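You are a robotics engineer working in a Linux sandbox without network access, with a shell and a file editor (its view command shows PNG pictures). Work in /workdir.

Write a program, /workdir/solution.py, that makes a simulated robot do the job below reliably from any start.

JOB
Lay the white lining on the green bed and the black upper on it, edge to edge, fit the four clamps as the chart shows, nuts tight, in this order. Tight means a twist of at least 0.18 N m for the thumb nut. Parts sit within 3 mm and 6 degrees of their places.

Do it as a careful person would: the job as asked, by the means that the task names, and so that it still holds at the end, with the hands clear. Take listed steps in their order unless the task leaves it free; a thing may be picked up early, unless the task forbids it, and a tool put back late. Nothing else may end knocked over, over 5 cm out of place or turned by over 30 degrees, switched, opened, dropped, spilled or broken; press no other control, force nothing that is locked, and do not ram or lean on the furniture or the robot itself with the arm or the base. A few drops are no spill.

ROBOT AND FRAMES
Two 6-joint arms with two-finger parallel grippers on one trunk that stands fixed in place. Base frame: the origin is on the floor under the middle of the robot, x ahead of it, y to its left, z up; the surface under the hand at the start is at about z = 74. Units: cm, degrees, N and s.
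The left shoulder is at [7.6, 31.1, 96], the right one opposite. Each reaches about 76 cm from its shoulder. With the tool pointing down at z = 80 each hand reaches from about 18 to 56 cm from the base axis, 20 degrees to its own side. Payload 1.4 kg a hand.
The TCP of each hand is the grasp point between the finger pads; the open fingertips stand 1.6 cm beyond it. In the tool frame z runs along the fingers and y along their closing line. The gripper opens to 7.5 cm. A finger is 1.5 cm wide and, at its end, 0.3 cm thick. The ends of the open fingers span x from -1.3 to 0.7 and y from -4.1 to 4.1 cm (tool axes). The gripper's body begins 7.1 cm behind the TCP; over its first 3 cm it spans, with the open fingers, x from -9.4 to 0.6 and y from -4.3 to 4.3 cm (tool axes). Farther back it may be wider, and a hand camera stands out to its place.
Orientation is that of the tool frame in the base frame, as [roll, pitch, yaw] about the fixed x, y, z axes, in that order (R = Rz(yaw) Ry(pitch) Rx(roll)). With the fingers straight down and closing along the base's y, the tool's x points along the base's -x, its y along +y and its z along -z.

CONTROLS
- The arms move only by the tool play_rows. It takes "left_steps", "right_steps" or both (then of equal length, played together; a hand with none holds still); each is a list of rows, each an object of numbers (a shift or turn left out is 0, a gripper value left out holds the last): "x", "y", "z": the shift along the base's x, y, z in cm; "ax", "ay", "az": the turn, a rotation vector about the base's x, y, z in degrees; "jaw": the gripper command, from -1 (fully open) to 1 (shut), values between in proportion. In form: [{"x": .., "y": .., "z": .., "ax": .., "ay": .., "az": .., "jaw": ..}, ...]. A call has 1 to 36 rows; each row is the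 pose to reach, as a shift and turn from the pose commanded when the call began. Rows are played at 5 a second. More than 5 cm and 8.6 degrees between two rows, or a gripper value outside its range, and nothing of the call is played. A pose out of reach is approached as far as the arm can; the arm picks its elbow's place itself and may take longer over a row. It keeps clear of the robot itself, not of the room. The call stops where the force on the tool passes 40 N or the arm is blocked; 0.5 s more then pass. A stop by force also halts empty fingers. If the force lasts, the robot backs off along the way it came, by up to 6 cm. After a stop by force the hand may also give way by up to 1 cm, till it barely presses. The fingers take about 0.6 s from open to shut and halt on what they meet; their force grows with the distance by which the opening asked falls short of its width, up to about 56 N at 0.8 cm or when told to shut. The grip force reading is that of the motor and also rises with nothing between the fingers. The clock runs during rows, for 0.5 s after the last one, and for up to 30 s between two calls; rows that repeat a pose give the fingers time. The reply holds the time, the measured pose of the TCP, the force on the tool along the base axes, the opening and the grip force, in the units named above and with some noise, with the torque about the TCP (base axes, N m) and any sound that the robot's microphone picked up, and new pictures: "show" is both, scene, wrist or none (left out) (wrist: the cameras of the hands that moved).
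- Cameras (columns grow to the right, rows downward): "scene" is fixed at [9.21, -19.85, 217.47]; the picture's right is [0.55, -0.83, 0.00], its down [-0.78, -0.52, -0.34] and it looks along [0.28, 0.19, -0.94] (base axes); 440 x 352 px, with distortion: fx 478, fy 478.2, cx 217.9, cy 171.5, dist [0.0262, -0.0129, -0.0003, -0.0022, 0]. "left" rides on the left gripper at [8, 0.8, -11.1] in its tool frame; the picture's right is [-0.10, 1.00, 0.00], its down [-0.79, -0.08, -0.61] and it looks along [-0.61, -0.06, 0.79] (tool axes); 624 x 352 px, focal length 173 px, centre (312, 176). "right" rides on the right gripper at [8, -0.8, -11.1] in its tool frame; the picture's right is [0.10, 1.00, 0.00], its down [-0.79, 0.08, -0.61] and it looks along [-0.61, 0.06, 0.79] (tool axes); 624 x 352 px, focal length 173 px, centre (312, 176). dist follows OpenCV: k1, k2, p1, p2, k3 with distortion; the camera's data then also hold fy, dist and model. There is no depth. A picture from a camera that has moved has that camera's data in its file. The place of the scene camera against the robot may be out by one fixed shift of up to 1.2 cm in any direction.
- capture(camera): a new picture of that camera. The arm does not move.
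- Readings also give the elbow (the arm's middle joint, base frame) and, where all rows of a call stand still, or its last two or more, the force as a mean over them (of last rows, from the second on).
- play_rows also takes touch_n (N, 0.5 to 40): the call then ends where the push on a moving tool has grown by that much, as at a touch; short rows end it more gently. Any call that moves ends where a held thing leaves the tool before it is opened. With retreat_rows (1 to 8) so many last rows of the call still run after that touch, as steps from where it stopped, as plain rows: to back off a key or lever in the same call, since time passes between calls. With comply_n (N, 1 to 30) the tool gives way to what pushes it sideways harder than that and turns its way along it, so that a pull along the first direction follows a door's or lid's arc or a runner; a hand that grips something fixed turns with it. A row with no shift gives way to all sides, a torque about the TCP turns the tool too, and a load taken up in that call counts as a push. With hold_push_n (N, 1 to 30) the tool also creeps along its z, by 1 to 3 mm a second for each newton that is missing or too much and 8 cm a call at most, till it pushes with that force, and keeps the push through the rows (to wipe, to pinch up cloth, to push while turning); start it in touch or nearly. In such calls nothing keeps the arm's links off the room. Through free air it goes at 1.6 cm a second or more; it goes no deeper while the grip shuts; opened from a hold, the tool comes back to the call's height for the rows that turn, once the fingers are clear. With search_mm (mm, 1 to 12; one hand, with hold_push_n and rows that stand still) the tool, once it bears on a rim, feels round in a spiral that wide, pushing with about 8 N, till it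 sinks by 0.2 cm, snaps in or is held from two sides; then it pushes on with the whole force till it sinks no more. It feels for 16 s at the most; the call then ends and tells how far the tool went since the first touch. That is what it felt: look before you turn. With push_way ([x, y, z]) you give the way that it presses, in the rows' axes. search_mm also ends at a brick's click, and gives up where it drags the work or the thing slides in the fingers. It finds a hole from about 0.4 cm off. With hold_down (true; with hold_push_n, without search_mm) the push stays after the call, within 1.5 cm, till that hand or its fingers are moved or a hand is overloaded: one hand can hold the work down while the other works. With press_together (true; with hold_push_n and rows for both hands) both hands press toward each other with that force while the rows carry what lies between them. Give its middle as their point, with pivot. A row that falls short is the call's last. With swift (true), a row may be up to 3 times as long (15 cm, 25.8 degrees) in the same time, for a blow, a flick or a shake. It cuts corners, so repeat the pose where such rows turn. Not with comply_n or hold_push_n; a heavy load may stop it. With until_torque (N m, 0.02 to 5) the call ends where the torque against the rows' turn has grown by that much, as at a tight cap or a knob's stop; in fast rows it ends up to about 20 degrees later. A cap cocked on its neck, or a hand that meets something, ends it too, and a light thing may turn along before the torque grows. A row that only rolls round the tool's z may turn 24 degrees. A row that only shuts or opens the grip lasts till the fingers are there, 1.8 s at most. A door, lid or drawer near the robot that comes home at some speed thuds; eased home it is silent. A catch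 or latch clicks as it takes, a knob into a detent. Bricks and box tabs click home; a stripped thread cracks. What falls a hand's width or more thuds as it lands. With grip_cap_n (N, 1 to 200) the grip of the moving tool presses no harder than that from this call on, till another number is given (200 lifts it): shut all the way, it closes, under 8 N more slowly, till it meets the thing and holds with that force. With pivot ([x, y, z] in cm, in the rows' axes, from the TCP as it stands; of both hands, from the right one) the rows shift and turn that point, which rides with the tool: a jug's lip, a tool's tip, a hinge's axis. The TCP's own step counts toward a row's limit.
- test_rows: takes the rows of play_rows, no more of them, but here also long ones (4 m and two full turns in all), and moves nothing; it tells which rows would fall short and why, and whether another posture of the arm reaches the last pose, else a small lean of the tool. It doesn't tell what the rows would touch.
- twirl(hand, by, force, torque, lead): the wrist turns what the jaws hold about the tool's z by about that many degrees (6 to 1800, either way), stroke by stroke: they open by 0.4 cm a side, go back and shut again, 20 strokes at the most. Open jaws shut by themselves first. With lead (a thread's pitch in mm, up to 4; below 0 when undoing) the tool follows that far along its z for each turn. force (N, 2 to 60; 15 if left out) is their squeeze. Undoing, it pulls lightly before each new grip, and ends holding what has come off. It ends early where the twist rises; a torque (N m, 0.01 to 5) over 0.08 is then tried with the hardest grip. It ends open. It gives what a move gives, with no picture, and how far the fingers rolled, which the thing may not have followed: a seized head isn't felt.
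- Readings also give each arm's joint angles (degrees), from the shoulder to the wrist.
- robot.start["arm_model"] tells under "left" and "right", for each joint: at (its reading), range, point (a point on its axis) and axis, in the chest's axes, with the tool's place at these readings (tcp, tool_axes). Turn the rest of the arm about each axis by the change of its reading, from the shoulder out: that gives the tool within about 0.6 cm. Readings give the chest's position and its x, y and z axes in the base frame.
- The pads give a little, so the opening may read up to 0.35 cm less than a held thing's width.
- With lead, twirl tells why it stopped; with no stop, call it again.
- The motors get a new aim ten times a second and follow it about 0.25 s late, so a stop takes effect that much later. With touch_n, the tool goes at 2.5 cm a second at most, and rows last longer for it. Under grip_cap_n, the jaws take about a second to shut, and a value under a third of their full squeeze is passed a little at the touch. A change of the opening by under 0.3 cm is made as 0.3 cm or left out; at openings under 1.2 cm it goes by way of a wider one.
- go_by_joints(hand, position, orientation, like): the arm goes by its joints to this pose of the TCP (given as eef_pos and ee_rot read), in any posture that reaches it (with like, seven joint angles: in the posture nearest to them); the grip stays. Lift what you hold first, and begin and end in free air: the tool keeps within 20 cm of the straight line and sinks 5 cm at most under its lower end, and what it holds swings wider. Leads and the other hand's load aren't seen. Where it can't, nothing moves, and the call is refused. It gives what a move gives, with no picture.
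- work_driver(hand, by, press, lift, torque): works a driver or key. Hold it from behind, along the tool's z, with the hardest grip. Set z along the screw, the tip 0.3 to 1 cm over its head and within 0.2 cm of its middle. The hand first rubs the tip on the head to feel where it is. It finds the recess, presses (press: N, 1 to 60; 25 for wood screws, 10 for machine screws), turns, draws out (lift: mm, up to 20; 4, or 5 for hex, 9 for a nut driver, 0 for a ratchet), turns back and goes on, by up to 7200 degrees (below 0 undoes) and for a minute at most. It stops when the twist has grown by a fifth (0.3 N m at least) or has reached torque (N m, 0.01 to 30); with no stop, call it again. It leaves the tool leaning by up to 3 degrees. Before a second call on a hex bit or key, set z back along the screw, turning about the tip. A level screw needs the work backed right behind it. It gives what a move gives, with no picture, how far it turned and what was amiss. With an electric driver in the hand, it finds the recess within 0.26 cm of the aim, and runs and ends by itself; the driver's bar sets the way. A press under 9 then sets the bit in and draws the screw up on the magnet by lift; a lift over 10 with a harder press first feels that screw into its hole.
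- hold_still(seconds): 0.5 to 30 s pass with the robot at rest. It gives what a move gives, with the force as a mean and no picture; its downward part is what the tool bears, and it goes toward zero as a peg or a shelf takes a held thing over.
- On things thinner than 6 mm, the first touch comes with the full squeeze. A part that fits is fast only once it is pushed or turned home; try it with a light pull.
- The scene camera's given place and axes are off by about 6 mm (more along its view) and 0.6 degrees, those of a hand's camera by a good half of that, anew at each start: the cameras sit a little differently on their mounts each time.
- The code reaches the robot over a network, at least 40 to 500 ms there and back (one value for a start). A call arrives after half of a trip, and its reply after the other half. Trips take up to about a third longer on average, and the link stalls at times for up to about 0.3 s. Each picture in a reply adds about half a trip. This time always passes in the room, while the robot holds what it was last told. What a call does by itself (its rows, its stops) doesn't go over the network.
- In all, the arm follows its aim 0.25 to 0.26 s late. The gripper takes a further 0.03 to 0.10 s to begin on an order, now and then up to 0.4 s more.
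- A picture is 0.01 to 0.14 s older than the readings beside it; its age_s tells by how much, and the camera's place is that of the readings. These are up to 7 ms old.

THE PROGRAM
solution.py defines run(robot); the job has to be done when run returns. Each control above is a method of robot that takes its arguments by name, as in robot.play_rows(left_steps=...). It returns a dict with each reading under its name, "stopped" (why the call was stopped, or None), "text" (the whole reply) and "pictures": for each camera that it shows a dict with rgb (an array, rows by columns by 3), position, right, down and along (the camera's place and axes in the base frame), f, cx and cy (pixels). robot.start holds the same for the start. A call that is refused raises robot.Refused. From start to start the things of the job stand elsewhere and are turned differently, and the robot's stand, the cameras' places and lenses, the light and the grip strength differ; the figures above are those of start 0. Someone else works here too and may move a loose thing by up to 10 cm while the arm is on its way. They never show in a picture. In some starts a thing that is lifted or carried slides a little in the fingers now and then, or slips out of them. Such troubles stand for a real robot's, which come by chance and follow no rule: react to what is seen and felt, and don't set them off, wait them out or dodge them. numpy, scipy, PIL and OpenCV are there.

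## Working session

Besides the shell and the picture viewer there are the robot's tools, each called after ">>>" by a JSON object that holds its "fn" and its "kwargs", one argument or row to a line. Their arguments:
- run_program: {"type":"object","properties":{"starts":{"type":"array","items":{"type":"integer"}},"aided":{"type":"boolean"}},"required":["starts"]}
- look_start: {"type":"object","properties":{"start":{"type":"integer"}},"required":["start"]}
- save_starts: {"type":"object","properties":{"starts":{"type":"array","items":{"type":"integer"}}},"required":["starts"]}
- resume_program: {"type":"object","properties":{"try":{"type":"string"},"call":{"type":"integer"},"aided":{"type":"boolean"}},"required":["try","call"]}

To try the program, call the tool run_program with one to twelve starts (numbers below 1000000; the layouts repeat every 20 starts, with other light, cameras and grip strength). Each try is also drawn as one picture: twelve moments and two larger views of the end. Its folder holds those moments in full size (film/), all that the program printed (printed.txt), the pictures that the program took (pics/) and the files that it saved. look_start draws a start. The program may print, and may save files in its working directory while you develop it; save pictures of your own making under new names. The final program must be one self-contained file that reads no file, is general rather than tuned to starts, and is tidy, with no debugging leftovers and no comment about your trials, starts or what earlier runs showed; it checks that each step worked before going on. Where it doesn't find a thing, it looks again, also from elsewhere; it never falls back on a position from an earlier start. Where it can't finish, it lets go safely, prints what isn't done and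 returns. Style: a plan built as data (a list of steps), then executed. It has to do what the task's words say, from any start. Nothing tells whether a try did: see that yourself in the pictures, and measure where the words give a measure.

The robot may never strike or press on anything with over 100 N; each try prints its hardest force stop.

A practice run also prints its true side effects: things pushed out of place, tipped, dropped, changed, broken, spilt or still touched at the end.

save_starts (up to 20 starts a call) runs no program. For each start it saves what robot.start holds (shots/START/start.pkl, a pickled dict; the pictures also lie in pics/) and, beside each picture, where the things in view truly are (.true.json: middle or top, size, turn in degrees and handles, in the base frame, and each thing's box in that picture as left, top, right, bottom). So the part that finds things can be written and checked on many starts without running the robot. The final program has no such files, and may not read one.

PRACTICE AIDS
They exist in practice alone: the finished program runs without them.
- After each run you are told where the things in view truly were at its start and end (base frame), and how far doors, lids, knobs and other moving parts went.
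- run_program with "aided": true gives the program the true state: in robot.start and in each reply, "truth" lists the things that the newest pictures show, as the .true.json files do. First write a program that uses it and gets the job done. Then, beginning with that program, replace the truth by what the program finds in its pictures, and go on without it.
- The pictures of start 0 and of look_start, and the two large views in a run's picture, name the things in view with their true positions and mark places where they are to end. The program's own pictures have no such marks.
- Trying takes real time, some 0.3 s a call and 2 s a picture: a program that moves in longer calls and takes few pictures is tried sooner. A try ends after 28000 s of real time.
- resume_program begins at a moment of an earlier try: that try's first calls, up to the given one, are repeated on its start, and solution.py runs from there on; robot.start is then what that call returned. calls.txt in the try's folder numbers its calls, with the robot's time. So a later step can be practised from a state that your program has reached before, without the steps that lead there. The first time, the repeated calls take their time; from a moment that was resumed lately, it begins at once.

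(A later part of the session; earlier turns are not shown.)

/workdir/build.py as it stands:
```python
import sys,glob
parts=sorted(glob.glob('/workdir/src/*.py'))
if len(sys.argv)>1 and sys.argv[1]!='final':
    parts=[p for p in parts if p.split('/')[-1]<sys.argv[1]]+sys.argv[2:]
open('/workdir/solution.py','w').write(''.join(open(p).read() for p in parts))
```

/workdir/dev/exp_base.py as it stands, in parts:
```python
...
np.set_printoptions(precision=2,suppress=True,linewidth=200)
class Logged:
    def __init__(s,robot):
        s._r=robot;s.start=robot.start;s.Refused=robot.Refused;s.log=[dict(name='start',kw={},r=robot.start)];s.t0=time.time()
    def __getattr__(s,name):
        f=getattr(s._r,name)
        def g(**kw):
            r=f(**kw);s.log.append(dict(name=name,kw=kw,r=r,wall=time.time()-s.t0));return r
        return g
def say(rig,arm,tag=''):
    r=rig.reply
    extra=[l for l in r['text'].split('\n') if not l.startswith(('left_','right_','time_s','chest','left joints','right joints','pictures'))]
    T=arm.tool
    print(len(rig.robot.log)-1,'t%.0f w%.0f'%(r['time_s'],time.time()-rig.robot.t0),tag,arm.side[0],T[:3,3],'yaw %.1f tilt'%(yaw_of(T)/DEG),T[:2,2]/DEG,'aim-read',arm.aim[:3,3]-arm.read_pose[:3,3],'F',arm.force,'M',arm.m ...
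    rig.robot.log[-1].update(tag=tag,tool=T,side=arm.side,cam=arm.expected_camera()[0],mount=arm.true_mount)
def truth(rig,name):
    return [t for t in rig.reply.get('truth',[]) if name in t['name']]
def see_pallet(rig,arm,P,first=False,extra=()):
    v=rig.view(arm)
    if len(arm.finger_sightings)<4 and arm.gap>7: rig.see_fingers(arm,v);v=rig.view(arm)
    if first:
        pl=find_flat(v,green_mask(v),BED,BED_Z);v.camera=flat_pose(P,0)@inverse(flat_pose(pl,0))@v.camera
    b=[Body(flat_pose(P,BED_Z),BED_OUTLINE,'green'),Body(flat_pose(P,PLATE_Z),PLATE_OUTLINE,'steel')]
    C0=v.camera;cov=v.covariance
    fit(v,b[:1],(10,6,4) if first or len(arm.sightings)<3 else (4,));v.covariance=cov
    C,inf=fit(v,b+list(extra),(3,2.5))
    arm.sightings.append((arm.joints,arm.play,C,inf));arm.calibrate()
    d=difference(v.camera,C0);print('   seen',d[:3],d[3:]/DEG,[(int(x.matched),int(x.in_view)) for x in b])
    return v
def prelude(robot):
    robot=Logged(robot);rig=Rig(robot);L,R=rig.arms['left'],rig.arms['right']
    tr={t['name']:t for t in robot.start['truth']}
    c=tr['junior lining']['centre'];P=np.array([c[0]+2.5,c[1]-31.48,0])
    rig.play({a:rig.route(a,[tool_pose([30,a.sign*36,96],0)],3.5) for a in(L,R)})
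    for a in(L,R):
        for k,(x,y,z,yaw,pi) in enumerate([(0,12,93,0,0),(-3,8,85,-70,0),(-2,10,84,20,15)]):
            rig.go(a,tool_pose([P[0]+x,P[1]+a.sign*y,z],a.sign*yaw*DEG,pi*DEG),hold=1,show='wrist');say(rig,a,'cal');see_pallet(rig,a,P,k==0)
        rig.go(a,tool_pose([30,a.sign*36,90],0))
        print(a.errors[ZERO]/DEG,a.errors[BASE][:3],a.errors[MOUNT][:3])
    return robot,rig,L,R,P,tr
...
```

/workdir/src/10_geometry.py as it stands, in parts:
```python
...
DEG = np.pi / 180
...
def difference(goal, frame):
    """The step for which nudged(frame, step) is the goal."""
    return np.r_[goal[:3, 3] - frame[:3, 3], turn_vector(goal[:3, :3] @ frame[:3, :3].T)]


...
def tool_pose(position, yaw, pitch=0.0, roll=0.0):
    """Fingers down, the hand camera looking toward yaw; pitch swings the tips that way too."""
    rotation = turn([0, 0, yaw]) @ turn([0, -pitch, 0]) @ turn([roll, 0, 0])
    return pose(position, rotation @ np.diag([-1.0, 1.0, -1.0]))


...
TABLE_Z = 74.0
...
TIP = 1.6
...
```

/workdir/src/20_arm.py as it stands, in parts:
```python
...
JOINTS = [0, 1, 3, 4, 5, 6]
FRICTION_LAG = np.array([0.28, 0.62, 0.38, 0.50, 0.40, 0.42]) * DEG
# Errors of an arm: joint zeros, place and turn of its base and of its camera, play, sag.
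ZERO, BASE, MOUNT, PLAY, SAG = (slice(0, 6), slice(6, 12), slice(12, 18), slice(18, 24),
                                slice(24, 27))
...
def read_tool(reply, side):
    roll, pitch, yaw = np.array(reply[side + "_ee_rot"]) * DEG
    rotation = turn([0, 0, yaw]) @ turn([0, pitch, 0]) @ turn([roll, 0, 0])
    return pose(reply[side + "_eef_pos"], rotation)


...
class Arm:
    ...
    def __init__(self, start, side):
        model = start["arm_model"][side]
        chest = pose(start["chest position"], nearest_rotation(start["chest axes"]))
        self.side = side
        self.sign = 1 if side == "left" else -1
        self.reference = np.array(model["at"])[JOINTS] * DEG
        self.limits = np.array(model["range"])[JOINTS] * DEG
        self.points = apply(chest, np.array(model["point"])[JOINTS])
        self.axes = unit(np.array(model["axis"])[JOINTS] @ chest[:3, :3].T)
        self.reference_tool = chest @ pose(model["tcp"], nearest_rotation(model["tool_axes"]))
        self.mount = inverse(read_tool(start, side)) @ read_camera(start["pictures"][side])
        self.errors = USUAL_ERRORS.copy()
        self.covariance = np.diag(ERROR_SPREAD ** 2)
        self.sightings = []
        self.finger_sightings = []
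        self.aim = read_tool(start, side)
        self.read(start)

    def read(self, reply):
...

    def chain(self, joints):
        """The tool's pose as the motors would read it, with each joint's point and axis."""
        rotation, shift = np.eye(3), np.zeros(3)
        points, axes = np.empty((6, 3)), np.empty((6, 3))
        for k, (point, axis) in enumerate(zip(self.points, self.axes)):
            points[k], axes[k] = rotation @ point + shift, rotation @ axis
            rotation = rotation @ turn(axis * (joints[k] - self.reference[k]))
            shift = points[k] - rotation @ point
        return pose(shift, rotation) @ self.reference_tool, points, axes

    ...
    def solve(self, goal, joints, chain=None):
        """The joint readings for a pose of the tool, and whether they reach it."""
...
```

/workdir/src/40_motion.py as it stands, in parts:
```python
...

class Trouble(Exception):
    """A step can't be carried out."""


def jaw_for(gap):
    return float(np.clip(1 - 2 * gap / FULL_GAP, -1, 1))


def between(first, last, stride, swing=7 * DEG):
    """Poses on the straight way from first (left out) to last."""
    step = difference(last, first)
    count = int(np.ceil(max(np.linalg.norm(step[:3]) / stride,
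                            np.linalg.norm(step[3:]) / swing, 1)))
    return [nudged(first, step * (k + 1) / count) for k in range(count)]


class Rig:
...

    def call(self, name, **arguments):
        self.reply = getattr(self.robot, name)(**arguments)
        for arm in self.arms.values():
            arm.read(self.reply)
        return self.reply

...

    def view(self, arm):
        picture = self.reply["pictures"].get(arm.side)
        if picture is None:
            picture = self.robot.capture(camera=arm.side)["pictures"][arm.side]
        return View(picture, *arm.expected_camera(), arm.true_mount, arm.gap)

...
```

View /workdir/start0/pics/000_scene.png

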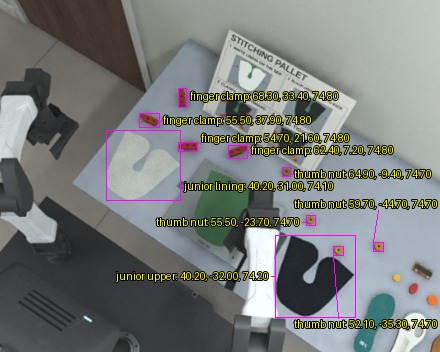

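```bash
cd /workdir && python3 -c "
import json,glob
t=json.load(open(glob.glob('shots/1/pics/*scene*.true.json')[0]))
print(json.dumps(t)[:5000])
"; ls shots/1/pics; cat dev/mont.py; cat runs/005_start14/printed.txt | cut -c1-260 | tail -50
```

```text
{"time_s": 0.0, "things": [{"name": "junior lining", "centre": [30.2, 31.0, 74.1], "corners": [[21.4, 36.9, 74.1], [21.4, 25.1, 74.1], [38.5, 20.1, 74.1], [38.5, 41.9, 74.1]], "top_z": 74.2, "own_corners": [[38.5, 20.1, 74.1], [38.5, 41.9, 74.1], [20.4, 35.8, 74.1], [20.4, 26.2, 74.1]], "lies_open": 1.0, "box": [82, 161, 154, 222]}, {"name": "junior upper", "centre": [30.2, -32.0, 74.2], "corners": [[21.4, -26.1, 74.2], [21.4, -37.9, 74.2], [38.5, -42.9, 74.2], [38.5, -21.1, 74.2]], "top_z": 74.3, "own_corners": [[38.5, -42.9, 74.2], [38.5, -21.1, 74.2], [20.4, -27.2, 74.2], [20.4, -36.8, 74.2]], "lies_open": 1.0, "box": [272, 218, 342, 295]}, {"name": "finger clamp", "centre": [63.4, 26.4, 74.8], "size": [6.2, 2.2, 1.6], "yaw": -21.0, "tilt": 0, "foot_top_z": [74.0, 75.6], "box": [157, 96, 173, 111]}, {"name": "finger clamp", "centre": [52.5, 20.3, 74.8], "size": [6.2, 2.2, 1.6], "yaw": 63.0, "tilt": 0, "foot_top_z": [74.0, 75.6]}, {"name": "finger clamp", "centre": [51.6, 8.0, 74.8], "size": [6.2, 2.2, 1.6], "yaw": -14.0, "tilt": 0, "foot_top_z": [74.0, 75.6], "box": [196, 142, 210, 159]}, {"name": "finger clamp", "centre": [45.0, 29.9, 74.8], "size": [6.2, 2.2, 1.6], "yaw": -57.0, "tilt": 0, "foot_top_z": [74.0, 75.6]}, {"name": "thumb nut", "centre": [41.8, -21.5, 74.7], "size": [2.6, 2.5, 1.4], "yaw": 72.0, "tilt": 0, "foot_top_z": [74.0, 75.4], "box": [275, 204, 284, 213]}, {"name": "thumb nut", "centre": [51.4, -5.9, 74.7], "size": [2.6, 2.5, 1.4], "yaw": -49.0, "tilt": 0, "foot_top_z": [74.0, 75.4], "box": [238,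 161, 246, 170]}, {"name": "thumb nut", "centre": [43.7, -37.9, 74.7], "size": [2.6, 2.5, 1.4], "yaw": 90.0, "tilt": 0, "foot_top_z": [74.0, 75.4], "box": [327, 216, 336, 225]}, {"name": "thumb nut", "centre": [54.7, -39.3, 74.7], "size": [2.6, 2.5, 1.4], "yaw": -81.0, "tilt": 0, "foot_top_z": [74.0, 75.4], "box": [339, 185, 348, 195]}, {"name": "left insole", "centre": [29.3, -53.7, 75.2], "size": [6.8, 19.1, 0.4], "yaw": -90.0, "tilt": 0, "foot_top_z": [75.0, 75.4], "box": [359, 252, 379, 318]}, {"name": "left midsole", "centre": [29.3, -63.5, 74.7], "size": [6.8, 19.1, 1.4], "yaw": -90.0, "tilt": 0, "foot_top_z": [74.0, 75.4], "box": [391, 287, 405, 311]}, {"name": "side pad", "centre": [44.5, -53.5, 74.4], "size": [2.1, 2.1, 0.8], "yaw": -90.0, "tilt": 0, "foot_top_z": [74.0, 74.8], "box": [376, 232, 384, 239]}, {"name": "ball pad", "centre": [44.5, -59.0, 74.4], "size": [2.1, 3.6, 0.8], "yaw": -90.0, "tilt": 0, "foot_top_z": [74.0, 74.8], "box": [394, 236, 402, 243]}, {"name": "heel cushion", "centre": [44.5, -65.0, 74.4], "size": [3.0, 3.0, 0.8], "yaw": -90.0, "tilt": 0, "foot_top_z": [74.0, 74.8]}, {"name": "shank", "centre": [50.7, -59.0, 75.2], "size": [1.4, 5.2, 0.4], "yaw": 0.0, "tilt": 0, "foot_top_z": [75.0, 75.4], "box": [394, 218, 412, 227]}]}
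000_left.json
000_left.png
000_left.true.json
000_right.json
000_right.png
000_right.true.json
000_scene.json
000_scene.png
000_scene.true.json
import sys,cv2,numpy as np
def mont(files,out,cols=2,scale=1.5,crop=None):
    ims=[]
    for f in files:
        im=cv2.imread(f) if isinstance(f,str) else f
        if crop: im=im[crop[1]:crop[3],crop[0]:crop[2]]
        im=cv2.resize(im,None,fx=scale,fy=scale,interpolation=cv2.INTER_CUBIC)
        if isinstance(f,str): cv2.putText(im,f.split('/')[-1][:-4],(3,14),0,0.5,(0,255,255),1)
        ims.append(im)
    H=max(i.shape[0] for i in ims);W=max(i.shape[1] for i in ims)
    ims=[cv2.copyMakeBorder(i,0,H-i.shape[0],0,W-i.shape[1],0) for i in ims]
    while len(ims)%cols: ims.append(np.zeros_like(ims[0]))
    cv2.imwrite(out,np.vstack([np.hstack(ims[i:i+cols]) for i in range(0,len(ims),cols)]))
if __name__=='__main__':
    out,cols,scale=sys.argv[1],int(sys.argv[2]),float(sys.argv[3])
    a=sys.argv[4:];crop=None
    if ',' in a[0]: crop=[int(v) for v in a[0].split(',')];a=a[1:]
    mont(a,out,cols,scale,crop)
3 t8 w11 cal l [29.8   7.51 85.09] yaw -70.0 tilt [0.03 0.17] aim-read [-0.31  0.   -0.55] F [ 0.3 -0.1  2.7] M [ 0.09 -0.01  0.02] gap 7.49 0.1  
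   seen [ 0.35 -0.2  -0.04] [ 0.35  0.09 -0.11] [(70, 70), (22, 26)]
4 t12 w17 cal l [30.71  9.46 83.87] yaw 20.0 tilt [13.74  5.03] aim-read [0.17 0.14 0.28] F [ 1.4 -1.1 -2.1] M [-0.09 -0.01 -0.08] gap 7.49 0.0  
   seen [-0.01  0.07  0.09] [ 0.1   0.19 -0.17] [(87, 87), (37, 51)]
[ 0.23  0.27 -0.01  1.99  2.23 -6.04] [ 0.92 -0.57  0.08] [-0.08 -0.   -0.17]
6 t16 w23 cal r [ 32.56 -12.41  92.95] yaw 0.0 tilt [-0.58  0.3 ] aim-read [ 0.07 -0.02 -0.09] F [-3.6 -3.6 -0.8] M [0.06 0.03 0.06] gap 7.49 0.0  
   seen [-2.06 -0.58 -0.62] [ 1.56 -3.46 -1.49] [(113, 113), (49, 76)]
7 t20 w28 cal r [29.83 -8.54 85.21] yaw 70.1 tilt [0.17 0.2 ] aim-read [-0.19 -0.06 -0.65] F [-0.8 -2.5  0.9] M [ 0.11  0.07 -0.07] gap 7.49 0.1  
   seen [0.01 0.17 0.03] [-0.03  0.14 -0.1 ] [(81, 81), (15, 27)]
8 t23 w33 cal r [ 30.64 -10.48  83.92] yaw -19.9 tilt [13.67 -5.16] aim-read [ 0.23 -0.08  0.22] F [ 1.2  1.7 -1.2] M [0.05 0.06 0.02] gap 7.49 0.0  
   seen [ 0.02 -0.13  0.03] [ 0.08 -0.22  0.02] [(91, 91), (40, 53)]
[-0.47 -0.01 -0.22 -3.53  0.3   0.55] [-1.75  0.38  0.11] [ 0.57 -0.13 -0.42]
10 t28 w39 above l [25.26 30.99 76.86] yaw 0.1 tilt [0.11 0.05] aim-read [-0.33 -0.19 -0.05] F [-0.1  0.3  3.1] M [ 0.09  0.09 -0.08] gap 2.98 0.0  
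11 t29 w41 touch l [24.98 31.06 76.68] yaw 0.3 tilt [-0.55 -0.  ] aim-read [-0.14 -0.04 -2.82] F [ 1.1  0.1 -1.9] M [-0.01 -0.01 -0.01] gap 2.98 0.1 stopped in row 2 (left hand): the force on the tool changed by as much as was asked; the commanded pose now lie
12 t30 w43 still l [24.99 31.09 76.68] yaw 0.3 tilt [-0.55 -0.  ] aim-read [-0.15 -0.06 -2.82] F [ 3.61  0.06 -2.17] M [ 0.01 -0.05  0.  ] gap 2.98 0.1  
13 t32 w46 push l [25.24 31.02 76.11] yaw 0.0 tilt [0.13 0.22] aim-read [-0.39 -0.03 -2.26] F [ 0.16 -0.08  3.11] M [-0.06 -0.03 -0.07] gap 2.98 0.1  ["left hand out of reach, approached as far as the arm can: row 5 (row 5: the arm would meet the robot's body;
14 t33 w49 pinch l [25.23 31.11 76.1 ] yaw 0.3 tilt [0.14 0.08] aim-read [-0.39 -0.08 -2.25] F [-0.05 -0.43  1.9 ] M [-0.02  0.03  0.  ] gap 0.0 44.6  ["left hand out of reach, approached as far as the arm can: row 2 (row 2: the arm would meet the robot's body
      [([30.2, 31.0, 74.1], [[38.5, 20.1, 74.1], [38.5, 41.9, 74.1], [20.4, 35.8, 74.1], [20.4, 26.2, 74.1]], 74.2, 1.0)]
15 t34 w52 lift3 l [24.86 31.02 78.31] yaw 0.2 tilt [-0.72  0.04] aim-read [ 0.62 -0.07  0.6 ] F [-0.89  0.39 -3.86] M [ 0.02 -0.06  0.04] gap 0.0 45.3  
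      [([30.2, 31.0, 74.1], [[38.5, 20.1, 74.1], [38.5, 41.9, 74.1], [20.4, 35.8, 74.1], [20.4, 26.2, 74.1]], 74.2, 1.0)]
16 t36 w56 lift12 l [24.81 30.92 87.08] yaw -0.0 tilt [-1.02  0.  ] aim-read [0.52 0.15 0.87] F [-0.37 -0.88 -3.27] M [ 0.04 -0.09  0.  ] gap 0.0 45.4  
      [([30.2, 31.0, 74.1], [[38.5, 20.1, 74.1], [38.5, 41.9, 74.1], [20.4, 35.8, 74.1], [20.4, 26.2, 74.1]], 74.2, 1.0)]
17 t39 w60 down l [24.97 30.81 76.03] yaw -0.6 tilt [-0.9   0.16] aim-read [-0.08  0.03 -0.19] F [0.4 1.7 3.3] M [-0.04  0.03 -0.03] gap 0.0 45.0  
      [([30.2, 31.0, 74.1], [[38.5, 20.1, 74.1], [38.5, 41.9, 74.1], [20.4, 35.8, 74.1], [20.4, 26.2, 74.1]], 74.2, 1.0)]
18 t40 w64 open l [24.9  30.89 76.04] yaw -0.2 tilt [-0.72  0.07] aim-read [0.4  0.1  0.16] F [ 4.4  -0.15 -2.96] M [ 0.02  0.05 -0.02] gap 3.01 0.0  
19 t42 w68 look l [27.55 30.77 87.52] yaw -0.3 tilt [-0.93  0.06] aim-read [0.78 0.19 0.47] F [-1.5 -0.5 -2.8] M [ 0.04 -0.06 -0.07] gap 3.01 0.0  
      [([30.2, 31.5, 74.1], [[38.4, 20.6, 74.1], [38.6, 42.3, 74.1], [20.4, 36.4, 74.1], [20.3, 26.8, 74.1]], 74.2, 1.0)]
21 t45 w73 press l [25.8  30.92 75.92] yaw -0.2 tilt [-1.06  0.14] aim-read [ 0.06  0.07 -1.38] F [1.5 0.1 8.8] M [ 0.15 -0.05 -0.04] gap 4.99 0.2  ["left hand out of reach, approached as far as the arm can: row 4 (row 4: the arm would meet the robot's body; s
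22 t47 w78 drag l [25.4  32.55 75.94] yaw -0.0 tilt [-1.6   0.02] aim-read [ 0.83  0.49 -1.33] F [-2.  -3.4  7. ] M [0.18 0.   0.03] gap 4.99 0.1  
23 t49 w83 look l [27.57 30.6  88.29] yaw -0.3 tilt [-0.92  0.08] aim-read [ 0.75  0.14 -0.28] F [-0.1  1.6 -1.9] M [-0.04 -0.07 -0.07] gap 4.99 0.0  
      [([29.7, 33.1, 74.1], [[38.0, 22.2, 74.1], [38.1, 43.9, 74.1], [20.0, 38.0, 74.1], [19.9, 28.3, 74.1]], 74.2, 1.0)]
24 t51 w85 above r [ 24.86 -31.87  76.97] yaw 0.1 tilt [ 0.27 -0.51] aim-read [ 0.08  0.16 -0.16] F [ 1.1  0.9 -0.3] M [-0.06 -0.01 -0.04] gap 2.98 0.1  
25 t52 w86 touch r [ 24.82 -31.91  76.85] yaw -0.1 tilt [ 0.23 -0.51] aim-read [ 0.61 -0.08 -2.93] F [ 3.   0.1 -1.9] M [ 0.04  0.09 -0.04] gap 2.98 0.1 stopped in row 2 (right hand): the force on the tool changed by as much as was asked; the commanded pose no
26 t53 w88 still r [ 24.83 -31.73  76.84] yaw 0.4 tilt [ 0.13 -0.61] aim-read [ 0.61 -0.24 -2.92] F [ 0.47 -1.3  -0.21] M [0.06 0.03 0.  ] gap 2.98 0.1  
27 t55 w92 push r [ 25.22 -31.78  75.89] yaw 0.4 tilt [ 1.03 -0.69] aim-read [ 0.22 -0.2  -1.95] F [-0.46 -1.34  3.99] M [0.08 0.05 0.04] gap 2.98 0.1  
28 t58 w105 pinch r [ 25.17 -31.79  75.79] yaw 0.1 tilt [ 1.03 -0.78] aim-read [ 0.27 -0.19 -1.85] F [-1.27 -0.07 10.16] M [ 0.07 -0.19 -0.04] gap 0.0 45.5  
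      [([30.2, -32.1, 74.2], [[38.5, -42.8, 74.2], [38.6, -21.4, 74.2], [20.4, -27.3, 74.2], [20.4, -36.7, 74.2]], 74.3, 1.0)]
29 t60 w110 lift3 r [ 24.7  -32.    77.79] yaw 0.6 tilt [-0.47 -0.37] aim-read [ 0.76 -0.01  1.1 ] F [-0.33  1.83 -4.76] M [ 0.   -0.02  0.02] gap 0.0 45.3 stopped in row 3 (right hand): the held thing left the tool; the commanded pose is now the measured one 
      [([30.1, -32.1, 74.2], [[38.4, -43.0, 74.2], [38.5, -21.2, 74.2], [20.4, -27.2, 74.2], [20.3, -36.8, 74.2]], 74.3, 1.0)]
30 t62 w113 lift12 r [ 24.39 -31.93  86.53] yaw 0.1 tilt [-1.07 -0.25] aim-read [ 0.93 -0.01  1.38] F [ 0.34  0.25 -3.14] M [-0.02 -0.04  0.02] gap 0.0 44.9  
      [([30.1, -32.1, 74.2], [[38.4, -43.0, 74.2], [38.5, -21.2, 74.2], [20.4, -27.2, 74.2], [20.3, -36.8, 74.2]], 74.3, 1.0)]
31 t64 w118 down r [ 24.25 -31.94  75.76] yaw 0.2 tilt [-1.6  -0.26] aim-read [0.62 0.02 0.  ] F [-1.1  0.4 14.8] M [-0.04 -0.32  0.04] gap 0.0 45.2  
      [([30.1, -32.1, 74.2], [[38.4, -42.9, 74.2], [38.5, -21.2, 74.2], [20.4, -27.2, 74.2], [20.3, -36.8, 74.2]], 74.3, 1.0)]
32 t66 w122 open r [ 24.35 -31.91  75.79] yaw 0.3 tilt [-1.51 -0.06] aim-read [ 1.54 -0.1   0.46] F [0.45 0.75 7.39] M [-0.11 -0.23  0.06] gap 2.94 0.1  
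33 t68 w126 look r [ 27.21 -31.79  86.56] yaw 0.4 tilt [-1.37 -0.12] aim-read [1.12 0.06 1.38] F [-0.3 -0.3 -2.7] M [ 0.01 -0.09  0.01] gap 3.01 0.1  
      [([30.1, -32.8, 74.2], [[38.7, -43.5, 74.2], [38.3, -21.8, 74.2], [20.3, -28.1, 74.2], [20.4, -37.8, 74.2]], 74.3, 1.0)]
35 t71 w133 press r [ 25.29 -31.86  75.77] yaw 0.2 tilt [-2.27 -0.06] aim-read [ 1.16 -0.15 -1.23] F [-2.4  2.3 26.9] M [-0.37 -0.61  0.08] gap 4.99 0.0  
36 t73 w139 drag r [ 25.29 -30.84  75.81] yaw 1.4 tilt [-2.56 -2.12] aim-read [ 0.55  1.04 -1.36] F [ 0.2 -6.6 28.6] M [ 0.82 -0.63  0.  ] gap 4.96 0.0  
37 t74 w145 look r [ 27.21 -32.08  86.53] yaw 0.4 tilt [-1.24 -1.51] aim-read [1.09 0.09 1.41] F [-3.8  2.4 -2.6] M [-0.17 -0.08 -0.04] gap 4.99 0.2  
      [([30.0, -31.9, 74.2], [[38.7, -42.6, 74.2], [38.1, -20.8, 74.2], [20.1, -27.3, 74.2], [20.4, -37.0, 74.2]], 74.3, 1.0)]
```

```bash
cd /workdir && python3 - <<'E'
import pickle
log=pickle.load(open('runs/005_start14/log.pkl','rb'))
for i in (11,13,21,27,29):
    print(i,log[i]['kw'].keys()); print(log[i]['r']['text'][:900]); print(list(log[i]['r'].keys()))
    print()
print(log[0]['r']['arm_model']['left'])
E
```

```text
11 dict_keys(['touch_n', 'left_steps'])
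time_s: 28.8
left_eef_pos: [24.99, 30.57, 76.44]
left_ee_rot: [-177.2, 1.3, -173.3]
left_contact_force: [1.1, 0.1, -1.9]
left_moment: [-0.01, -0.01, -0.01]
left_finger_gap: 2.98
left_grip_force: 0.1
left_joint angles: [-4.6, 14.9, 0.0, 145.1, 18.6, 87.3, 2.1]
left_elbow: [14.8, 30.7, 121.49]
right_eef_pos: [29.98, -35.72, 89.82]
right_ee_rot: [179.2, -3.9, -178.2]
right_contact_force: [0.4, -0.1, -0.2]
right_moment: [-0.03, 0.0, -0.01]
right_finger_gap: 7.49
right_grip_force: 0.0
right_joint angles: [-11.1, 10.6, 0.0, 112.8, 60.6, 90.0, -12.8]
right_elbow: [12.68, -31.3, 122.0]
left joints allow a turn about the tool's z of: [120.0, -110.0]
chest position: [-0.0, 0.01, 96.01]
chest axes: [[1.0, 0.0, 0.0], [0.0, 1.0, 0.0], [0.0, 0.0, 1.0]]
stopped in row 2 (left hand): the force on the tool changed by as much as was asked; the commanded pose now lies on the row's line, as far along as the
['stopped', 'text', 'time_s', 'left_eef_pos', 'left_ee_rot', 'left_contact_force', 'left_moment', 'left_finger_gap', 'left_grip_force', 'left_joint angles', 'left_elbow', 'right_eef_pos', 'right_ee_rot', 'right_contact_force', 'right_moment', 'right_finger_gap', 'right_grip_force', 'right_joint angles', 'right_elbow', "left joints allow a turn about the tool's z of", 'chest position', 'chest axes', 'stopped in row 2 (left hand)', 'truth', 'pictures']

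13 dict_keys(['hold_push_n', 'left_steps'])
time_s: 31.8
left_eef_pos: [25.24, 30.56, 75.88]
left_ee_rot: [-177.3, 2.0, -173.4]
left_contact_force: [-0.5, 0.5, -0.4]
left_mean force: [0.16, -0.08, 3.11]
left_moment: [-0.06, -0.03, -0.07]
left_finger_gap: 2.98
left_grip_force: 0.1
left_joint angles: [-4.4, 16.1, 0.0, 145.5, 16.4, 87.3, 2.1]
left_elbow: [15.32, 30.71, 121.39]
left hand out of reach, approached as far as the arm can: row 5 (row 5: the arm would meet the robot's body; short by 0.0 cm and 0.0 degrees)
right_eef_pos: [29.98, -35.72, 89.82]
right_ee_rot: [179.1, -3.9, -178.2]
right_contact_force: [0.5, 0.0, 0.5]
right_mean force: [-0.21, 0.41, 0.22]
right_moment: [-0.07, -0.01, 0.02]
right_finger_gap: 7.49
right_grip_force: 0.2
right_joint angles: [-11.1, 10.6, 0.0, 112.8, 60.6, 90.0, -12.8]
right_elbow: [12.68, -31.3, 122.0]
left joints allow a turn about the tool's z of: [0.0, -110.0]
chest position: [-0.0, 0.01, 96.01
['stopped', 'text', 'time_s', 'left_eef_pos', 'left_ee_rot', 'left_contact_force', 'left_mean force', 'left_moment', 'left_finger_gap', 'left_grip_force', 'left_joint angles', 'left_elbow', 'left hand out of reach, approached as far as the arm can', 'right_eef_pos', 'right_ee_rot', 'right_contact_force', 'right_mean force', 'right_moment', 'right_finger_gap', 'right_grip_force', 'right_joint angles', 'right_elbow', "left joints allow a turn about the tool's z of", 'chest position', 'chest axes', 'truth', 'pictures']

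21 dict_keys(['left_steps'])
time_s: 45.3
left_eef_pos: [25.8, 30.46, 75.68]
left_ee_rot: [-177.3, 0.8, -173.6]
left_contact_force: [1.5, 0.1, 8.8]
left_moment: [0.15, -0.05, -0.04]
left_finger_gap: 4.99
left_grip_force: 0.2
left_joint angles: [-4.1, 18.4, 0.0, 143.1, 17.7, 87.3, 2.3]
left_elbow: [16.3, 30.7, 121.11]
left hand out of reach, approached as far as the arm can: row 4 (row 4: the arm would meet the robot's body; short by 0.4 cm and 0.0 degrees)
right_eef_pos: [29.98, -35.72, 89.82]
right_ee_rot: [179.1, -3.9, -178.2]
right_contact_force: [0.2, 0.8, -0.8]
right_moment: [-0.02, -0.04, 0.0]
right_finger_gap: 7.49
right_grip_force: 0.1
right_joint angles: [-11.1, 10.6, 0.0, 112.8, 60.6, 90.0, -12.8]
right_elbow: [12.68, -31.3, 122.0]
left joints allow a turn about the tool's z of: [0.0, -110.0]
chest position: [-0.01, -0.0, 96.01]
chest axes: [[1.0, 0.0, 0.0001], [0.0, 1.0, 0.0001], [-0.0001, -0.0001, 1.0]]
['stopped', 'text', 'time_s', 'left_eef_pos', 'left_ee_rot', 'left_contact_force', 'left_moment', 'left_finger_gap', 'left_grip_force', 'left_joint angles', 'left_elbow', 'left hand out of reach, approached as far as the arm can', 'right_eef_pos', 'right_ee_rot', 'right_contact_force', 'right_moment', 'right_finger_gap', 'right_grip_force', 'right_joint angles', 'right_elbow', "left joints allow a turn about the tool's z of", 'chest position', 'chest axes', 'truth', 'pictures']

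27 dict_keys(['hold_push_n', 'right_steps'])
time_s: 54.8
left_eef_pos: [27.61, 30.3, 88.03]
left_ee_rot: [-177.2, 1.0, -173.7]
left_contact_force: [-0.5, 0.6, -0.3]
left_mean force: [-0.04, -0.13, -0.22]
left_moment: [0.04, -0.02, -0.04]
left_finger_gap: 4.99
left_grip_force: 0.0
left_joint angles: [-3.5, 1.0, 0.0, 126.8, 51.0, 87.2, 2.8]
left_elbow: [8.5, 30.1, 122.39]
right_eef_pos: [25.36, -31.63, 76.0]
right_ee_rot: [179.8, -2.7, -178.1]
right_contact_force: [0.9, -1.2, 4.1]
right_mean force: [-0.46, -1.34, 3.99]
right_moment: [0.08, 0.05, 0.04]
right_finger_gap: 2.98
right_grip_force: 0.1
right_joint angles: [-3.5, 19.9, 0.0, 140.3, 22.5, 90.1, -5.4]
right_elbow: [16.99, -30.7, 120.8]
right joints allow a turn about the tool's z of: [130.0, -120.0]
chest position: [-0.0, 0.01, 96.01]
chest axes: [[1.0, 0.0, 0.0], [0.0, 1.0, 0.0], [0.0, 0.0, 1.0]]
['stopped', 'text', 'time_s', 'left_eef_pos', 'left_ee_rot', 'left_contact_force', 'left_mean force', 'left_moment', 'left_finger_gap', 'left_grip_force', 'left_joint angles', 'left_elbow', 'right_eef_pos', 'right_ee_rot', 'right_contact_force', 'right_mean force', 'right_moment', 'right_finger_gap', 'right_grip_force', 'right_joint angles', 'right_elbow', "right joints allow a turn about the tool's z of", 'chest position', 'chest axes', 'truth', 'pictures']

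29 dict_keys(['show', 'right_steps'])
time_s: 60.0
left_eef_pos: [27.62, 30.33, 88.04]
left_ee_rot: [-177.2, 1.0, -173.7]
left_contact_force: [0.3, 0.3, 0.0]
left_mean force: [0.23, 0.53, -0.19]
left_moment: [0.0, 0.01, -0.04]
left_finger_gap: 4.99
left_grip_force: 0.0
left_joint angles: [-3.6, 1.0, 0.0, 126.8, 51.0, 87.2, 2.8]
left_elbow: [8.51, 30.23, 122.39]
right_eef_pos: [24.85, -31.84, 77.95]
right_ee_rot: [179.4, -4.2, -178.0]
right_contact_force: [-0.4, 0.0, 0.2]
right_mean force: [-0.33, 1.83, -4.76]
right_moment: [0.0, -0.02, 0.02]
right_finger_gap: 0.0
right_grip_force: 45.3
right_joint angles: [-4.3, 16.2, 0.0, 139.0, 28.9, 89.9, -6.2]
right_elbow: [15.39, -30.69, 121.3]
right joints allow a turn about the tool's z of: [130.0, -120.0]
chest position: [-0.0, 0.01, 96.01]
chest axes: [[1.0, 0.0, 0.0], [0.0, 1.0, 0.0], [0.0, 0.0, 1.0]]
stopped in row 3 (right hand): the held thing left the tool; the commanded pose i
['stopped', 'text', 'time_s', 'left_eef_pos', 'left_ee_rot', 'left_contact_force', 'left_mean force', 'left_moment', 'left_finger_gap', 'left_grip_force', 'left_joint angles', 'left_elbow', 'right_eef_pos', 'right_ee_rot', 'right_contact_force', 'right_mean force', 'right_moment', 'right_finger_gap', 'right_grip_force', 'right_joint angles', 'right_elbow', "right joints allow a turn about the tool's z of", 'chest position', 'chest axes', 'stopped in row 3 (right hand)', 'truth', 'pictures']

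{'at': [46.02, 20.96, 0.0, 76.58, 81.58, 89.46, 45.77], 'range': [[-148.0, 173.0], [-88.0, 118.0], [0.0, 0.0], [2.0, 175.0], [-88.0, 88.0], [2.0, 178.0], [-118.0, 118.0]], 'point': [[6.0, 30.0, -4.09], [7.39, 28.56, 0.0], [7.39, 28.56, 0.0], [13.94, 21.76, 24.65], [31.36, 3.72, 27.39], [34.18, 0.8, 20.05], [31.45, 3.58, 16.46]], 'axis': [[0.0, 0.0, -1.0], [0.7196, 0.6944, 0.0], [0.0, 0.0, 0.0], [0.7196, 0.6944, 0.0], [0.7196, 0.6944, 0.0], [0.6943, -0.7195, 0.0154], [-0.004, 0.0176, 0.9998]], 'slides': [False, False, False, False, False, False, False], 'tcp': [27.1, 3.37, 3.35], 'tool_axes': [[-1.0, 0.0043, -0.0041], [0.0044, 0.9998, -0.0176], [0.004, -0.0176, -0.9998]]}
```

```bash
cd /workdir && python3 - <<'E'
p='src/20_arm.py'
s=open(p).read()
s=s.replace('''FRICTION_LAG = np.array([0.28, 0.62, 0.38, 0.50, 0.40, 0.42]) * DEG
''','''FRICTION_LAG = np.array([0.28, 0.62, 0.38, 0.50, 0.40, 0.42]) * DEG
LAG_SCATTER = 0.18 * DEG
''')
s=s.replace('''        self.aim = read_tool(start, side)
        self.read(start)
''','''        self.lose_aim(start)
''')
s=s.replace('''    def chain(self, joints):
''','''    def lose_aim(self, reply):
        """The robot has set the commanded pose itself, somewhere near the pose that is read."""
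        self.aim = read_tool(reply, self.side)
        self.aim_doubt = np.full(6, (0.5 * DEG) ** 2)
        self.read(reply)

    def infer_aim(self, runs):
        """After these last runs through free air, the joints trail the aim by their friction."""
        gain = (np.abs(runs) > DEG) * self.aim_doubt / (self.aim_doubt + LAG_SCATTER ** 2)
        self.lag = self.lag + gain * (np.sign(runs) * FRICTION_LAG - self.lag)
        self.aim_doubt = (1 - gain) * self.aim_doubt + (0.04 * DEG) ** 2
        self.aim = self.chain(self.joints + self.lag)[0]
        self.play = np.clip(self.lag / (0.6 * FRICTION_LAG), -1, 1)

    def margin(self, joints):
        """How far the joints are from the nearest end of their ranges."""
        return min((joints - self.limits[:, 0]).min(), (self.limits[:, 1] - joints).min())

    def chain(self, joints):
''')
open(p,'w').write(s)

p='src/40_motion.py'
s=open(p).read()
a=s.index('    def call(self, name');b=s.index('    def view(self, arm)')
s=s[:a]+'''    def read(self, reply, disturbed=()):
        self.reply = reply
        for arm in self.arms.values():
            if arm in disturbed:
                arm.lose_aim(reply)
            else:
                arm.read(reply)

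    def play(self, tracks, gap=None, hold=0, show="none", **options):
        """Plays for each arm a list of aims, as its motors read them. True if all were reached."""
        length = max(len(aims) for aims in tracks.values()) + hold
        tracks = {arm: aims + aims[-1:] * (length - len(aims)) for arm, aims in tracks.items()}
        for first in range(0, length, MOST_ROWS):
            for arm, aims in tracks.items():
                options[arm.side + "_steps"] = [
                    row_to(aim, arm.aim, gap) for aim in aims[first:first + MOST_ROWS]]
                arm.aim = aims[:first + MOST_ROWS][-1]
            last = first + MOST_ROWS >= length
            reply = self.robot.play_rows(show=show if last else "none", **options)
            short = bool(reply["stopped"]) or "out of reach" in reply["text"]
            self.read(reply, tracks if short or "hold_push_n" in options else ())
            if short:
                return False
        return True

    def route(self, arm, goals, stride):
        """Aims that lead through the goals on straight lines, each ahead by its joints' lag.

        Also gives how far each joint runs after its last reversal.
        """
        joints, lag, last = arm.joints, arm.lag, arm.tool
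        aims, runs = [arm.aim], np.zeros(6)
        for goal in goals:
            for tool in between(last, goal, stride):
                ahead, reached = arm.solve(tool, joints)
                if not reached or arm.margin(ahead) < DEG:
                    raise Trouble("the %s arm can't reach %s" % (arm.side, tool[:3, 3].round()))
                step = ahead - joints
                runs = np.where(runs * step > 0, runs + step, step)
                wanted = np.sign(step) * FRICTION_LAG
                stuck = (np.abs(runs) < 0.6 * DEG) & (lag / FRICTION_LAG * np.sign(step) > 1)
                share = np.clip(np.abs(runs) / (0.12 * DEG), 0, 1) * ~stuck
                lag = lag + share * (wanted - lag)
                joints = ahead
                aims += between(aims[-1], arm.chain(joints + lag)[0], 4.9, 8.4 * DEG)
            last = goal
        return aims[1:], runs

    def go_both(self, goals, stride=3.5, pressing=False, hold=1, **options):
        routes = {arm: self.route(arm, poses, stride) for arm, poses in goals.items()}
        arrived = self.play({arm: aims for arm, (aims, _) in routes.items()}, hold=hold, **options)
        if arrived and not pressing:
            for arm, (_, runs) in routes.items():
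                arm.infer_aim(runs)
        return arrived

    def go(self, arm, *goals, **options):
        return self.go_both({arm: goals}, **options)

    def stay(self, arm, **options):
        return self.play({arm: [arm.aim]}, **options)

'''+s[b:]
s=s.replace('''def between(first''','''def row_to(aim, start, gap):
    step = difference(aim, start) / np.r_[1, 1, 1, DEG, DEG, DEG]
    row = dict(zip(("x", "y", "z", "ax", "ay", "az"), map(float, step)))
    return row if gap is None else dict(row, jaw=jaw_for(gap))


def between(first''')
s=s.replace('''class Trouble(''','''MOST_ROWS = 36


class Trouble(''')
open(p,'w').write(s)

p='dev/exp_base.py'
s=open(p).read()
s=s.replace("    rig.play({a:rig.route(a,[tool_pose([30,a.sign*36,96],0)],3.5) for a in(L,R)})\n","    rig.go_both({a:[tool_pose([30,a.sign*36,96],0)] for a in(L,R)})\n")
s=s.replace("extra=[l for l in r['text'].split('\\n') if not l.startswith(('left_','right_','time_s','chest','left joints','right joints','pictures'))]","extra=[l[:200] for l in r['text'].split('\\n') if not l.startswith(('left_','right_','time_s','chest','left joints','right joints','pictures'))]")
s=s.replace(",r['stopped'] or '',extra or '')",",extra or '')")
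s=s.replace("print(len(rig.robot.log)-1,","out(len(rig.robot.log)-1,").replace("print('   seen'","out('   seen'").replace("        print(a.errors","        out(a.errors")
s=s.replace("class Logged:","def out(*a):\n    with open('out.txt','a') as f: print(*a,file=f)\nclass Logged:")
open(p,'w').write(s)
E
cat > dev/e2.py <<'E'

def cloth_exp(robot,rig,a,name,tr,P,yaw,gap,push,z0):
    c=np.array(tr[name]['centre']);g=np.array([c[0]-1-4.5,c[1],0.])
    def at(dx,dy,z): return tool_pose(g+[dx,dy,TABLE_Z+TIP+z],yaw)
    def T(): out('     ',[(t['centre'],t['own_corners'],t['top_z'],t['lies_open']) for t in truth(rig,'junior')])
    rig.go(a,at(0,0,3),at(0,0,0.6),gap=gap);say(rig,a,'above')
    rig.stay(a,hold=7,hold_push_n=push);say(rig,a,'push')
    rig.stay(a,hold=5,hold_push_n=push,gap=0,show='wrist');say(rig,a,'pinch');T()
    rig.go(a,at(0,0,3),hold=2,stride=1,show='wrist');say(rig,a,'lift3');T()
    rig.go(a,at(0,0,18),hold=3,show='both');say(rig,a,'lift18');T()
    g[:2]=P[:2]+[-4.5,0]
    rig.go(a,at(0,0,18),hold=3,show='both');say(rig,a,'over');T()
    rig.go(a,at(0,0,8),hold=1,stride=2,show='both');say(rig,a,'down8');T()
    rig.go(a,at(0,0,z0+0.4),hold=1,stride=1.5,show='wrist');say(rig,a,'down');T()
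    rig.stay(a,hold=2,gap=gap);say(rig,a,'open')
    rig.go(a,at(0,0,5),at(3,0,14),show='both');say(rig,a,'look');T()
    rig.go(a,tool_pose([30,a.sign*36,94],0))
def experiment(robot,rig,L,R,P,tr):
    cloth_exp(robot,rig,L,'junior lining',tr,P,0,6,8,1.1);cloth_exp(robot,rig,R,'junior upper',tr,P,85*DEG,6,8,1.3)
E
python3 build.py 50 dev/exp_base.py dev/e2.py && python3 -c "import solution"
```

```text
(no output)
```

>>> {"fn": "run_program", "kwargs": {
  "starts": [0],
  "aided": true
}}

```text
start 0: the program ran to its end; ended at 40 s after 14 calls; force stops 0; side effects: junior lining is still touched; picture: runs/006_start0/film.png
truly, at the start (base frame, cm): junior lining middle [40.2, 31.0, 74.1], its own corners [[48.5, 20.1, 74.1], [48.5, 41.9, 74.1], [30.4, 35.8, 74.1], [30.4, 26.2, 74.1]], 100% lying open; junior upper middle [40.2, -32.0, 74.2], its own corners [[48.5, -42.9, 74.2], [48.5, -21.1, 74.2], [30.4, -27.2, 74.2], [30.4, -36.8, 74.2]], 100% lying open; finger clamp middle [55.5, 37.9, 74.8], turned -83.0 degrees; finger clamp middle [68.3, 33.4, 74.8], turned -142.0 degrees; finger clamp middle [62.4, 7.2, 74.8], turned 144.0 degrees; finger clamp middle [54.7, 21.6, 74.8], turned -54.0 degrees; thumb nut middle [55.5, -23.7, 74.7], turned -59.0 degrees; thumb nut middle [59.7, -44.7, 74.7], turned -146.0 degrees; thumb nut middle [64.9, -9.4, 74.7], turned -104.0 degrees; thumb nut middle [52.1, -35.3, 74.7], turned 144.0 degrees
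truly, at the end (base frame, cm): junior lining middle [39.3, 30.8, 91.0], its own corners [[49.1, 26.8, 91.1], [45.2, 32.2, 82.5], [30.0, 34.0, 91.6], [32.0, 26.6, 91.5]], 51% lying open; junior upper middle [40.2, -32.0, 74.2], its own corners [[48.5, -42.9, 74.2], [48.5, -21.1, 74.2], [30.4, -27.2, 74.2], [30.4, -36.8, 74.2]], 100% lying open; finger clamp middle [55.5, 37.9, 74.8], turned -83.0 degrees; finger clamp middle [68.3, 33.4, 74.8], turned -142.0 degrees; finger clamp middle [62.4, 7.2, 74.8], turned 144.0 degrees; finger clamp middle [54.7, 21.6, 74.8], turned -54.0 degrees; thumb nut middle [55.5, -23.7, 74.7], turned -59.0 degrees; thumb nut middle [59.7, -44.7, 74.7], turned -146.0 degrees; thumb nut middle [64.9, -9.4, 74.7], turned -104.0 degrees; thumb nut middle [52.1, -35.3, 74.7], turned 144.0 degrees; left insole middle [39.4, -53.6, 75.2], turned -90.0 degrees; left midsole middle [39.4, -63.4, 74.7], turned -90.0 degrees; side pad middle [54.5, -53.5, 74.4], turned -90.0 degrees; ball pad middle [54.5, -59.0, 74.4], turned -90.0 degrees; heel cushion middle [54.5, -65.0, 74.4], turned -90.0 degrees; shank middle [60.7, -59.0, 75.2], turned 0.0 degrees
Traceback (most recent call last):
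  File "solution.py", line 758, in run
    try: experiment(robot,rig,L,R,P,tr)
         ~~~~~~~~~~^^^^^^^^^^^^^^^^^^^^
  File "solution.py", line 779, in experiment
    cloth_exp(robot,rig,L,'junior lining',tr,P,0,6,8,1.1);cloth_exp(robot,rig,R,'junior upper',tr,P,85*DEG,6,8,1.3)
    ~~~~~~~~~^^^^^^^^^^^^^^^^^^^^^^^^^^^^^^^^^^^^^^^^^^^^
  File "solution.py", line 772, in cloth_exp
    rig.go(a,at(0,0,18),hold=3,show='both');say(rig,a,'over');T()
    ~~~~~~^^^^^^^^^^^^^^^^^^^^^^^^^^^^^^^^^
  File "solution.py", line 688, in go
    return self.go_both({arm: goals}, **options)
           ~~~~~~~~~~~~^^^^^^^^^^^^^^^^^^^^^^^^^
  File "solution.py", line 680, in go_both
    routes = {arm: self.route(arm, poses, stride) for arm, poses in goals.items()}
                   ~~~~~~~~~~^^^^^^^^^^^^^^^^^^^^
  File "solution.py", line 667, in route
    raise Trouble("the %s arm can't reach %s" % (arm.side, tool[:3, 3].round()))
<run_path>.Trouble: the left arm can't reach [38. -0. 94.]
Traceback (most recent call last):
  File "solution.py", line 758, in run
    try: experiment(robot,rig,L,R,P,tr)
         ~~~~~~~~~~^^^^^^^^^^^^^^^^^^^^
  File "solution.py", line 779, in experiment
    cloth_exp(robot,rig,L,'junior lining',tr,P,0,6,8,1.1);cloth_exp(robot,rig,R,'junior upper',tr,P,85*DEG,6,8,1.3)
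    ~~~~~~~~~^^^^^^^^^^^^^^^^^^^^^^^^^^^^^^^^^^^^^^^^^^^^
  File "solution.py", line 772, in cloth_exp
    rig.go(a,at(0,0,18),hold=3,show='both');say(rig,a,'over');T()
    ~~~~~~^^^^^^^^^^^^^^^^^^^^^^^^^^^^^^^^^
  File "solution.py", line 688, in go
    return self.go_both({arm: goals}, **options)
           ~~~~~~~~~~~~^^^^^^^^^^^^^^^^^^^^^^^^^
  File "solution.py", line 680, in go_both
    routes = {arm: self.route(arm, poses, stride) for arm, poses in goals.items()}
                   ~~~~~~~~~~^^^^^^^^^^^^^^^^^^^^
  File "solution.py", line 667, in route
    raise Trouble("the %s arm can't reach %s" % (arm.side, tool[:3, 3].round()))
<run_path>.Trouble: the left arm can't reach [38. -0. 94.]
```

```bash
cd /workdir && tail -12 runs/006_start0/out.txt | cut -c1-330; ls runs/006_start0/pics runs/006_start0/film; python3 dev/mont.py v/a.png 2 1 $(ls runs/006_start0/pics/*.png | tail -4)
```

```text
   seen [0.08 0.1  0.03] [-0.47  0.26  0.02] [(68, 68), (26, 26)]
8 t23 w34 cal r [ 40.47 -10.38  83.75] yaw -19.7 tilt [13.28 -4.69] aim-read [ 0.3  -0.13  0.4 ] F [ 5.2  2.8 -0.6] M [0.02 0.12 0.07] gap 7.49 0.0 
   seen [ 0.02 -0.12  0.04] [0.06 0.17 0.13] [(91, 91), (42, 51)]
[-0.15  0.22  0.11  1.07 -0.66 -1.18] [ 0.6  -0.    0.14] [ 0.08 -0.01 -0.13]
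10 t28 w40 above l [34.91 31.03 76.31] yaw 0.0 tilt [ 0.47 -0.24] aim-read [-0.46 -0.04 -0.48] F [-0.9  0.4  2.3] M [-0.02  0.02  0.  ] gap 6.0 0.1 
11 t30 w46 push l [34.86 31.   75.82] yaw -0.1 tilt [ 0.37 -0.05] aim-read [0. 0. 0.] F [-2.39  0.13  9.01] M [ 0.25  0.07 -0.05] gap 6.0 0.2 
12 t36 w78 pinch l [34.87 31.03 75.8 ] yaw 0.0 tilt [0.28 0.25] aim-read [0. 0. 0.] F [-2.03  0.81 12.61] M [-0.01 -0.08 -0.02] gap 0.31 8.3 
      [([40.1, 31.5, 75.3], [[49.3, 25.7, 75.6], [48.3, 39.3, 74.1], [30.6, 33.9, 74.3], [32.0, 27.0, 74.3]], 82.2, 0.72), ([40.2, -32.0, 74.2], [[48.5, -42.9, 74.2], [48.5, -21.1, 74.2], [30.4, -27.2, 74.2], [30.4, -36.8, 74.2]], 74.3, 1.0)]
13 t38 w86 lift3 l [34.55 30.98 76.87] yaw 0.1 tilt [-0.22  0.15] aim-read [0.3  0.05 0.62] F [ 3.18  0.06 -3.43] M [ 0.04 -0.02  0.01] gap 0.31 7.9 
      [([39.9, 31.5, 75.8], [[49.5, 26.5, 75.8], [48.2, 39.2, 74.1], [30.2, 33.8, 75.2], [32.0, 26.7, 74.7]], 83.0, 0.7), ([40.2, -32.0, 74.2], [[48.5, -42.9, 74.2], [48.5, -21.1, 74.2], [30.4, -27.2, 74.2], [30.4, -36.8, 74.2]], 74.3, 1.0)]
14 t40 w94 lift18 l [34.26 30.9  93.27] yaw -0.2 tilt [-0.93  0.08] aim-read [0.24 0.11 0.62] F [ 1.57 -0.86 -3.04] M [ 0.08 -0.07  0.06] gap 0.31 7.6 
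      [([39.3, 30.8, 91.0], [[49.1, 26.8, 91.1], [45.3, 32.3, 82.5], [30.0, 34.0, 91.6], [32.0, 26.6, 91.4]], 98.7, 0.51), ([40.2, -32.0, 74.2], [[48.5, -42.9, 74.2], [48.5, -21.1, 74.2], [30.4, -27.2, 74.2], [30.4, -36.8, 74.2]], 74.3, 1.0)]
runs/006_start0/film:
00_0s.png
01_8s.png
02_8s.png
03_14s.png
04_19s.png
05_19s.png
06_26s.png
07_26s.png
08_36s.png
09_40s.png
10_40s.png
11_40s.png

runs/006_start0/pics:
000_left.json
000_left.png
000_right.json
000_right.png
000_scene.json
000_scene.png
002_left.json
002_left.png
003_left.json
003_left.png
005_left.json
005_left.png
008_right.json
008_right.png
009_right.json
009_right.png
011_right.json
011_right.png
016_left.json
016_left.png
018_left.json
018_left.png
019_left.json
019_left.png
019_scene.json
019_scene.png
```

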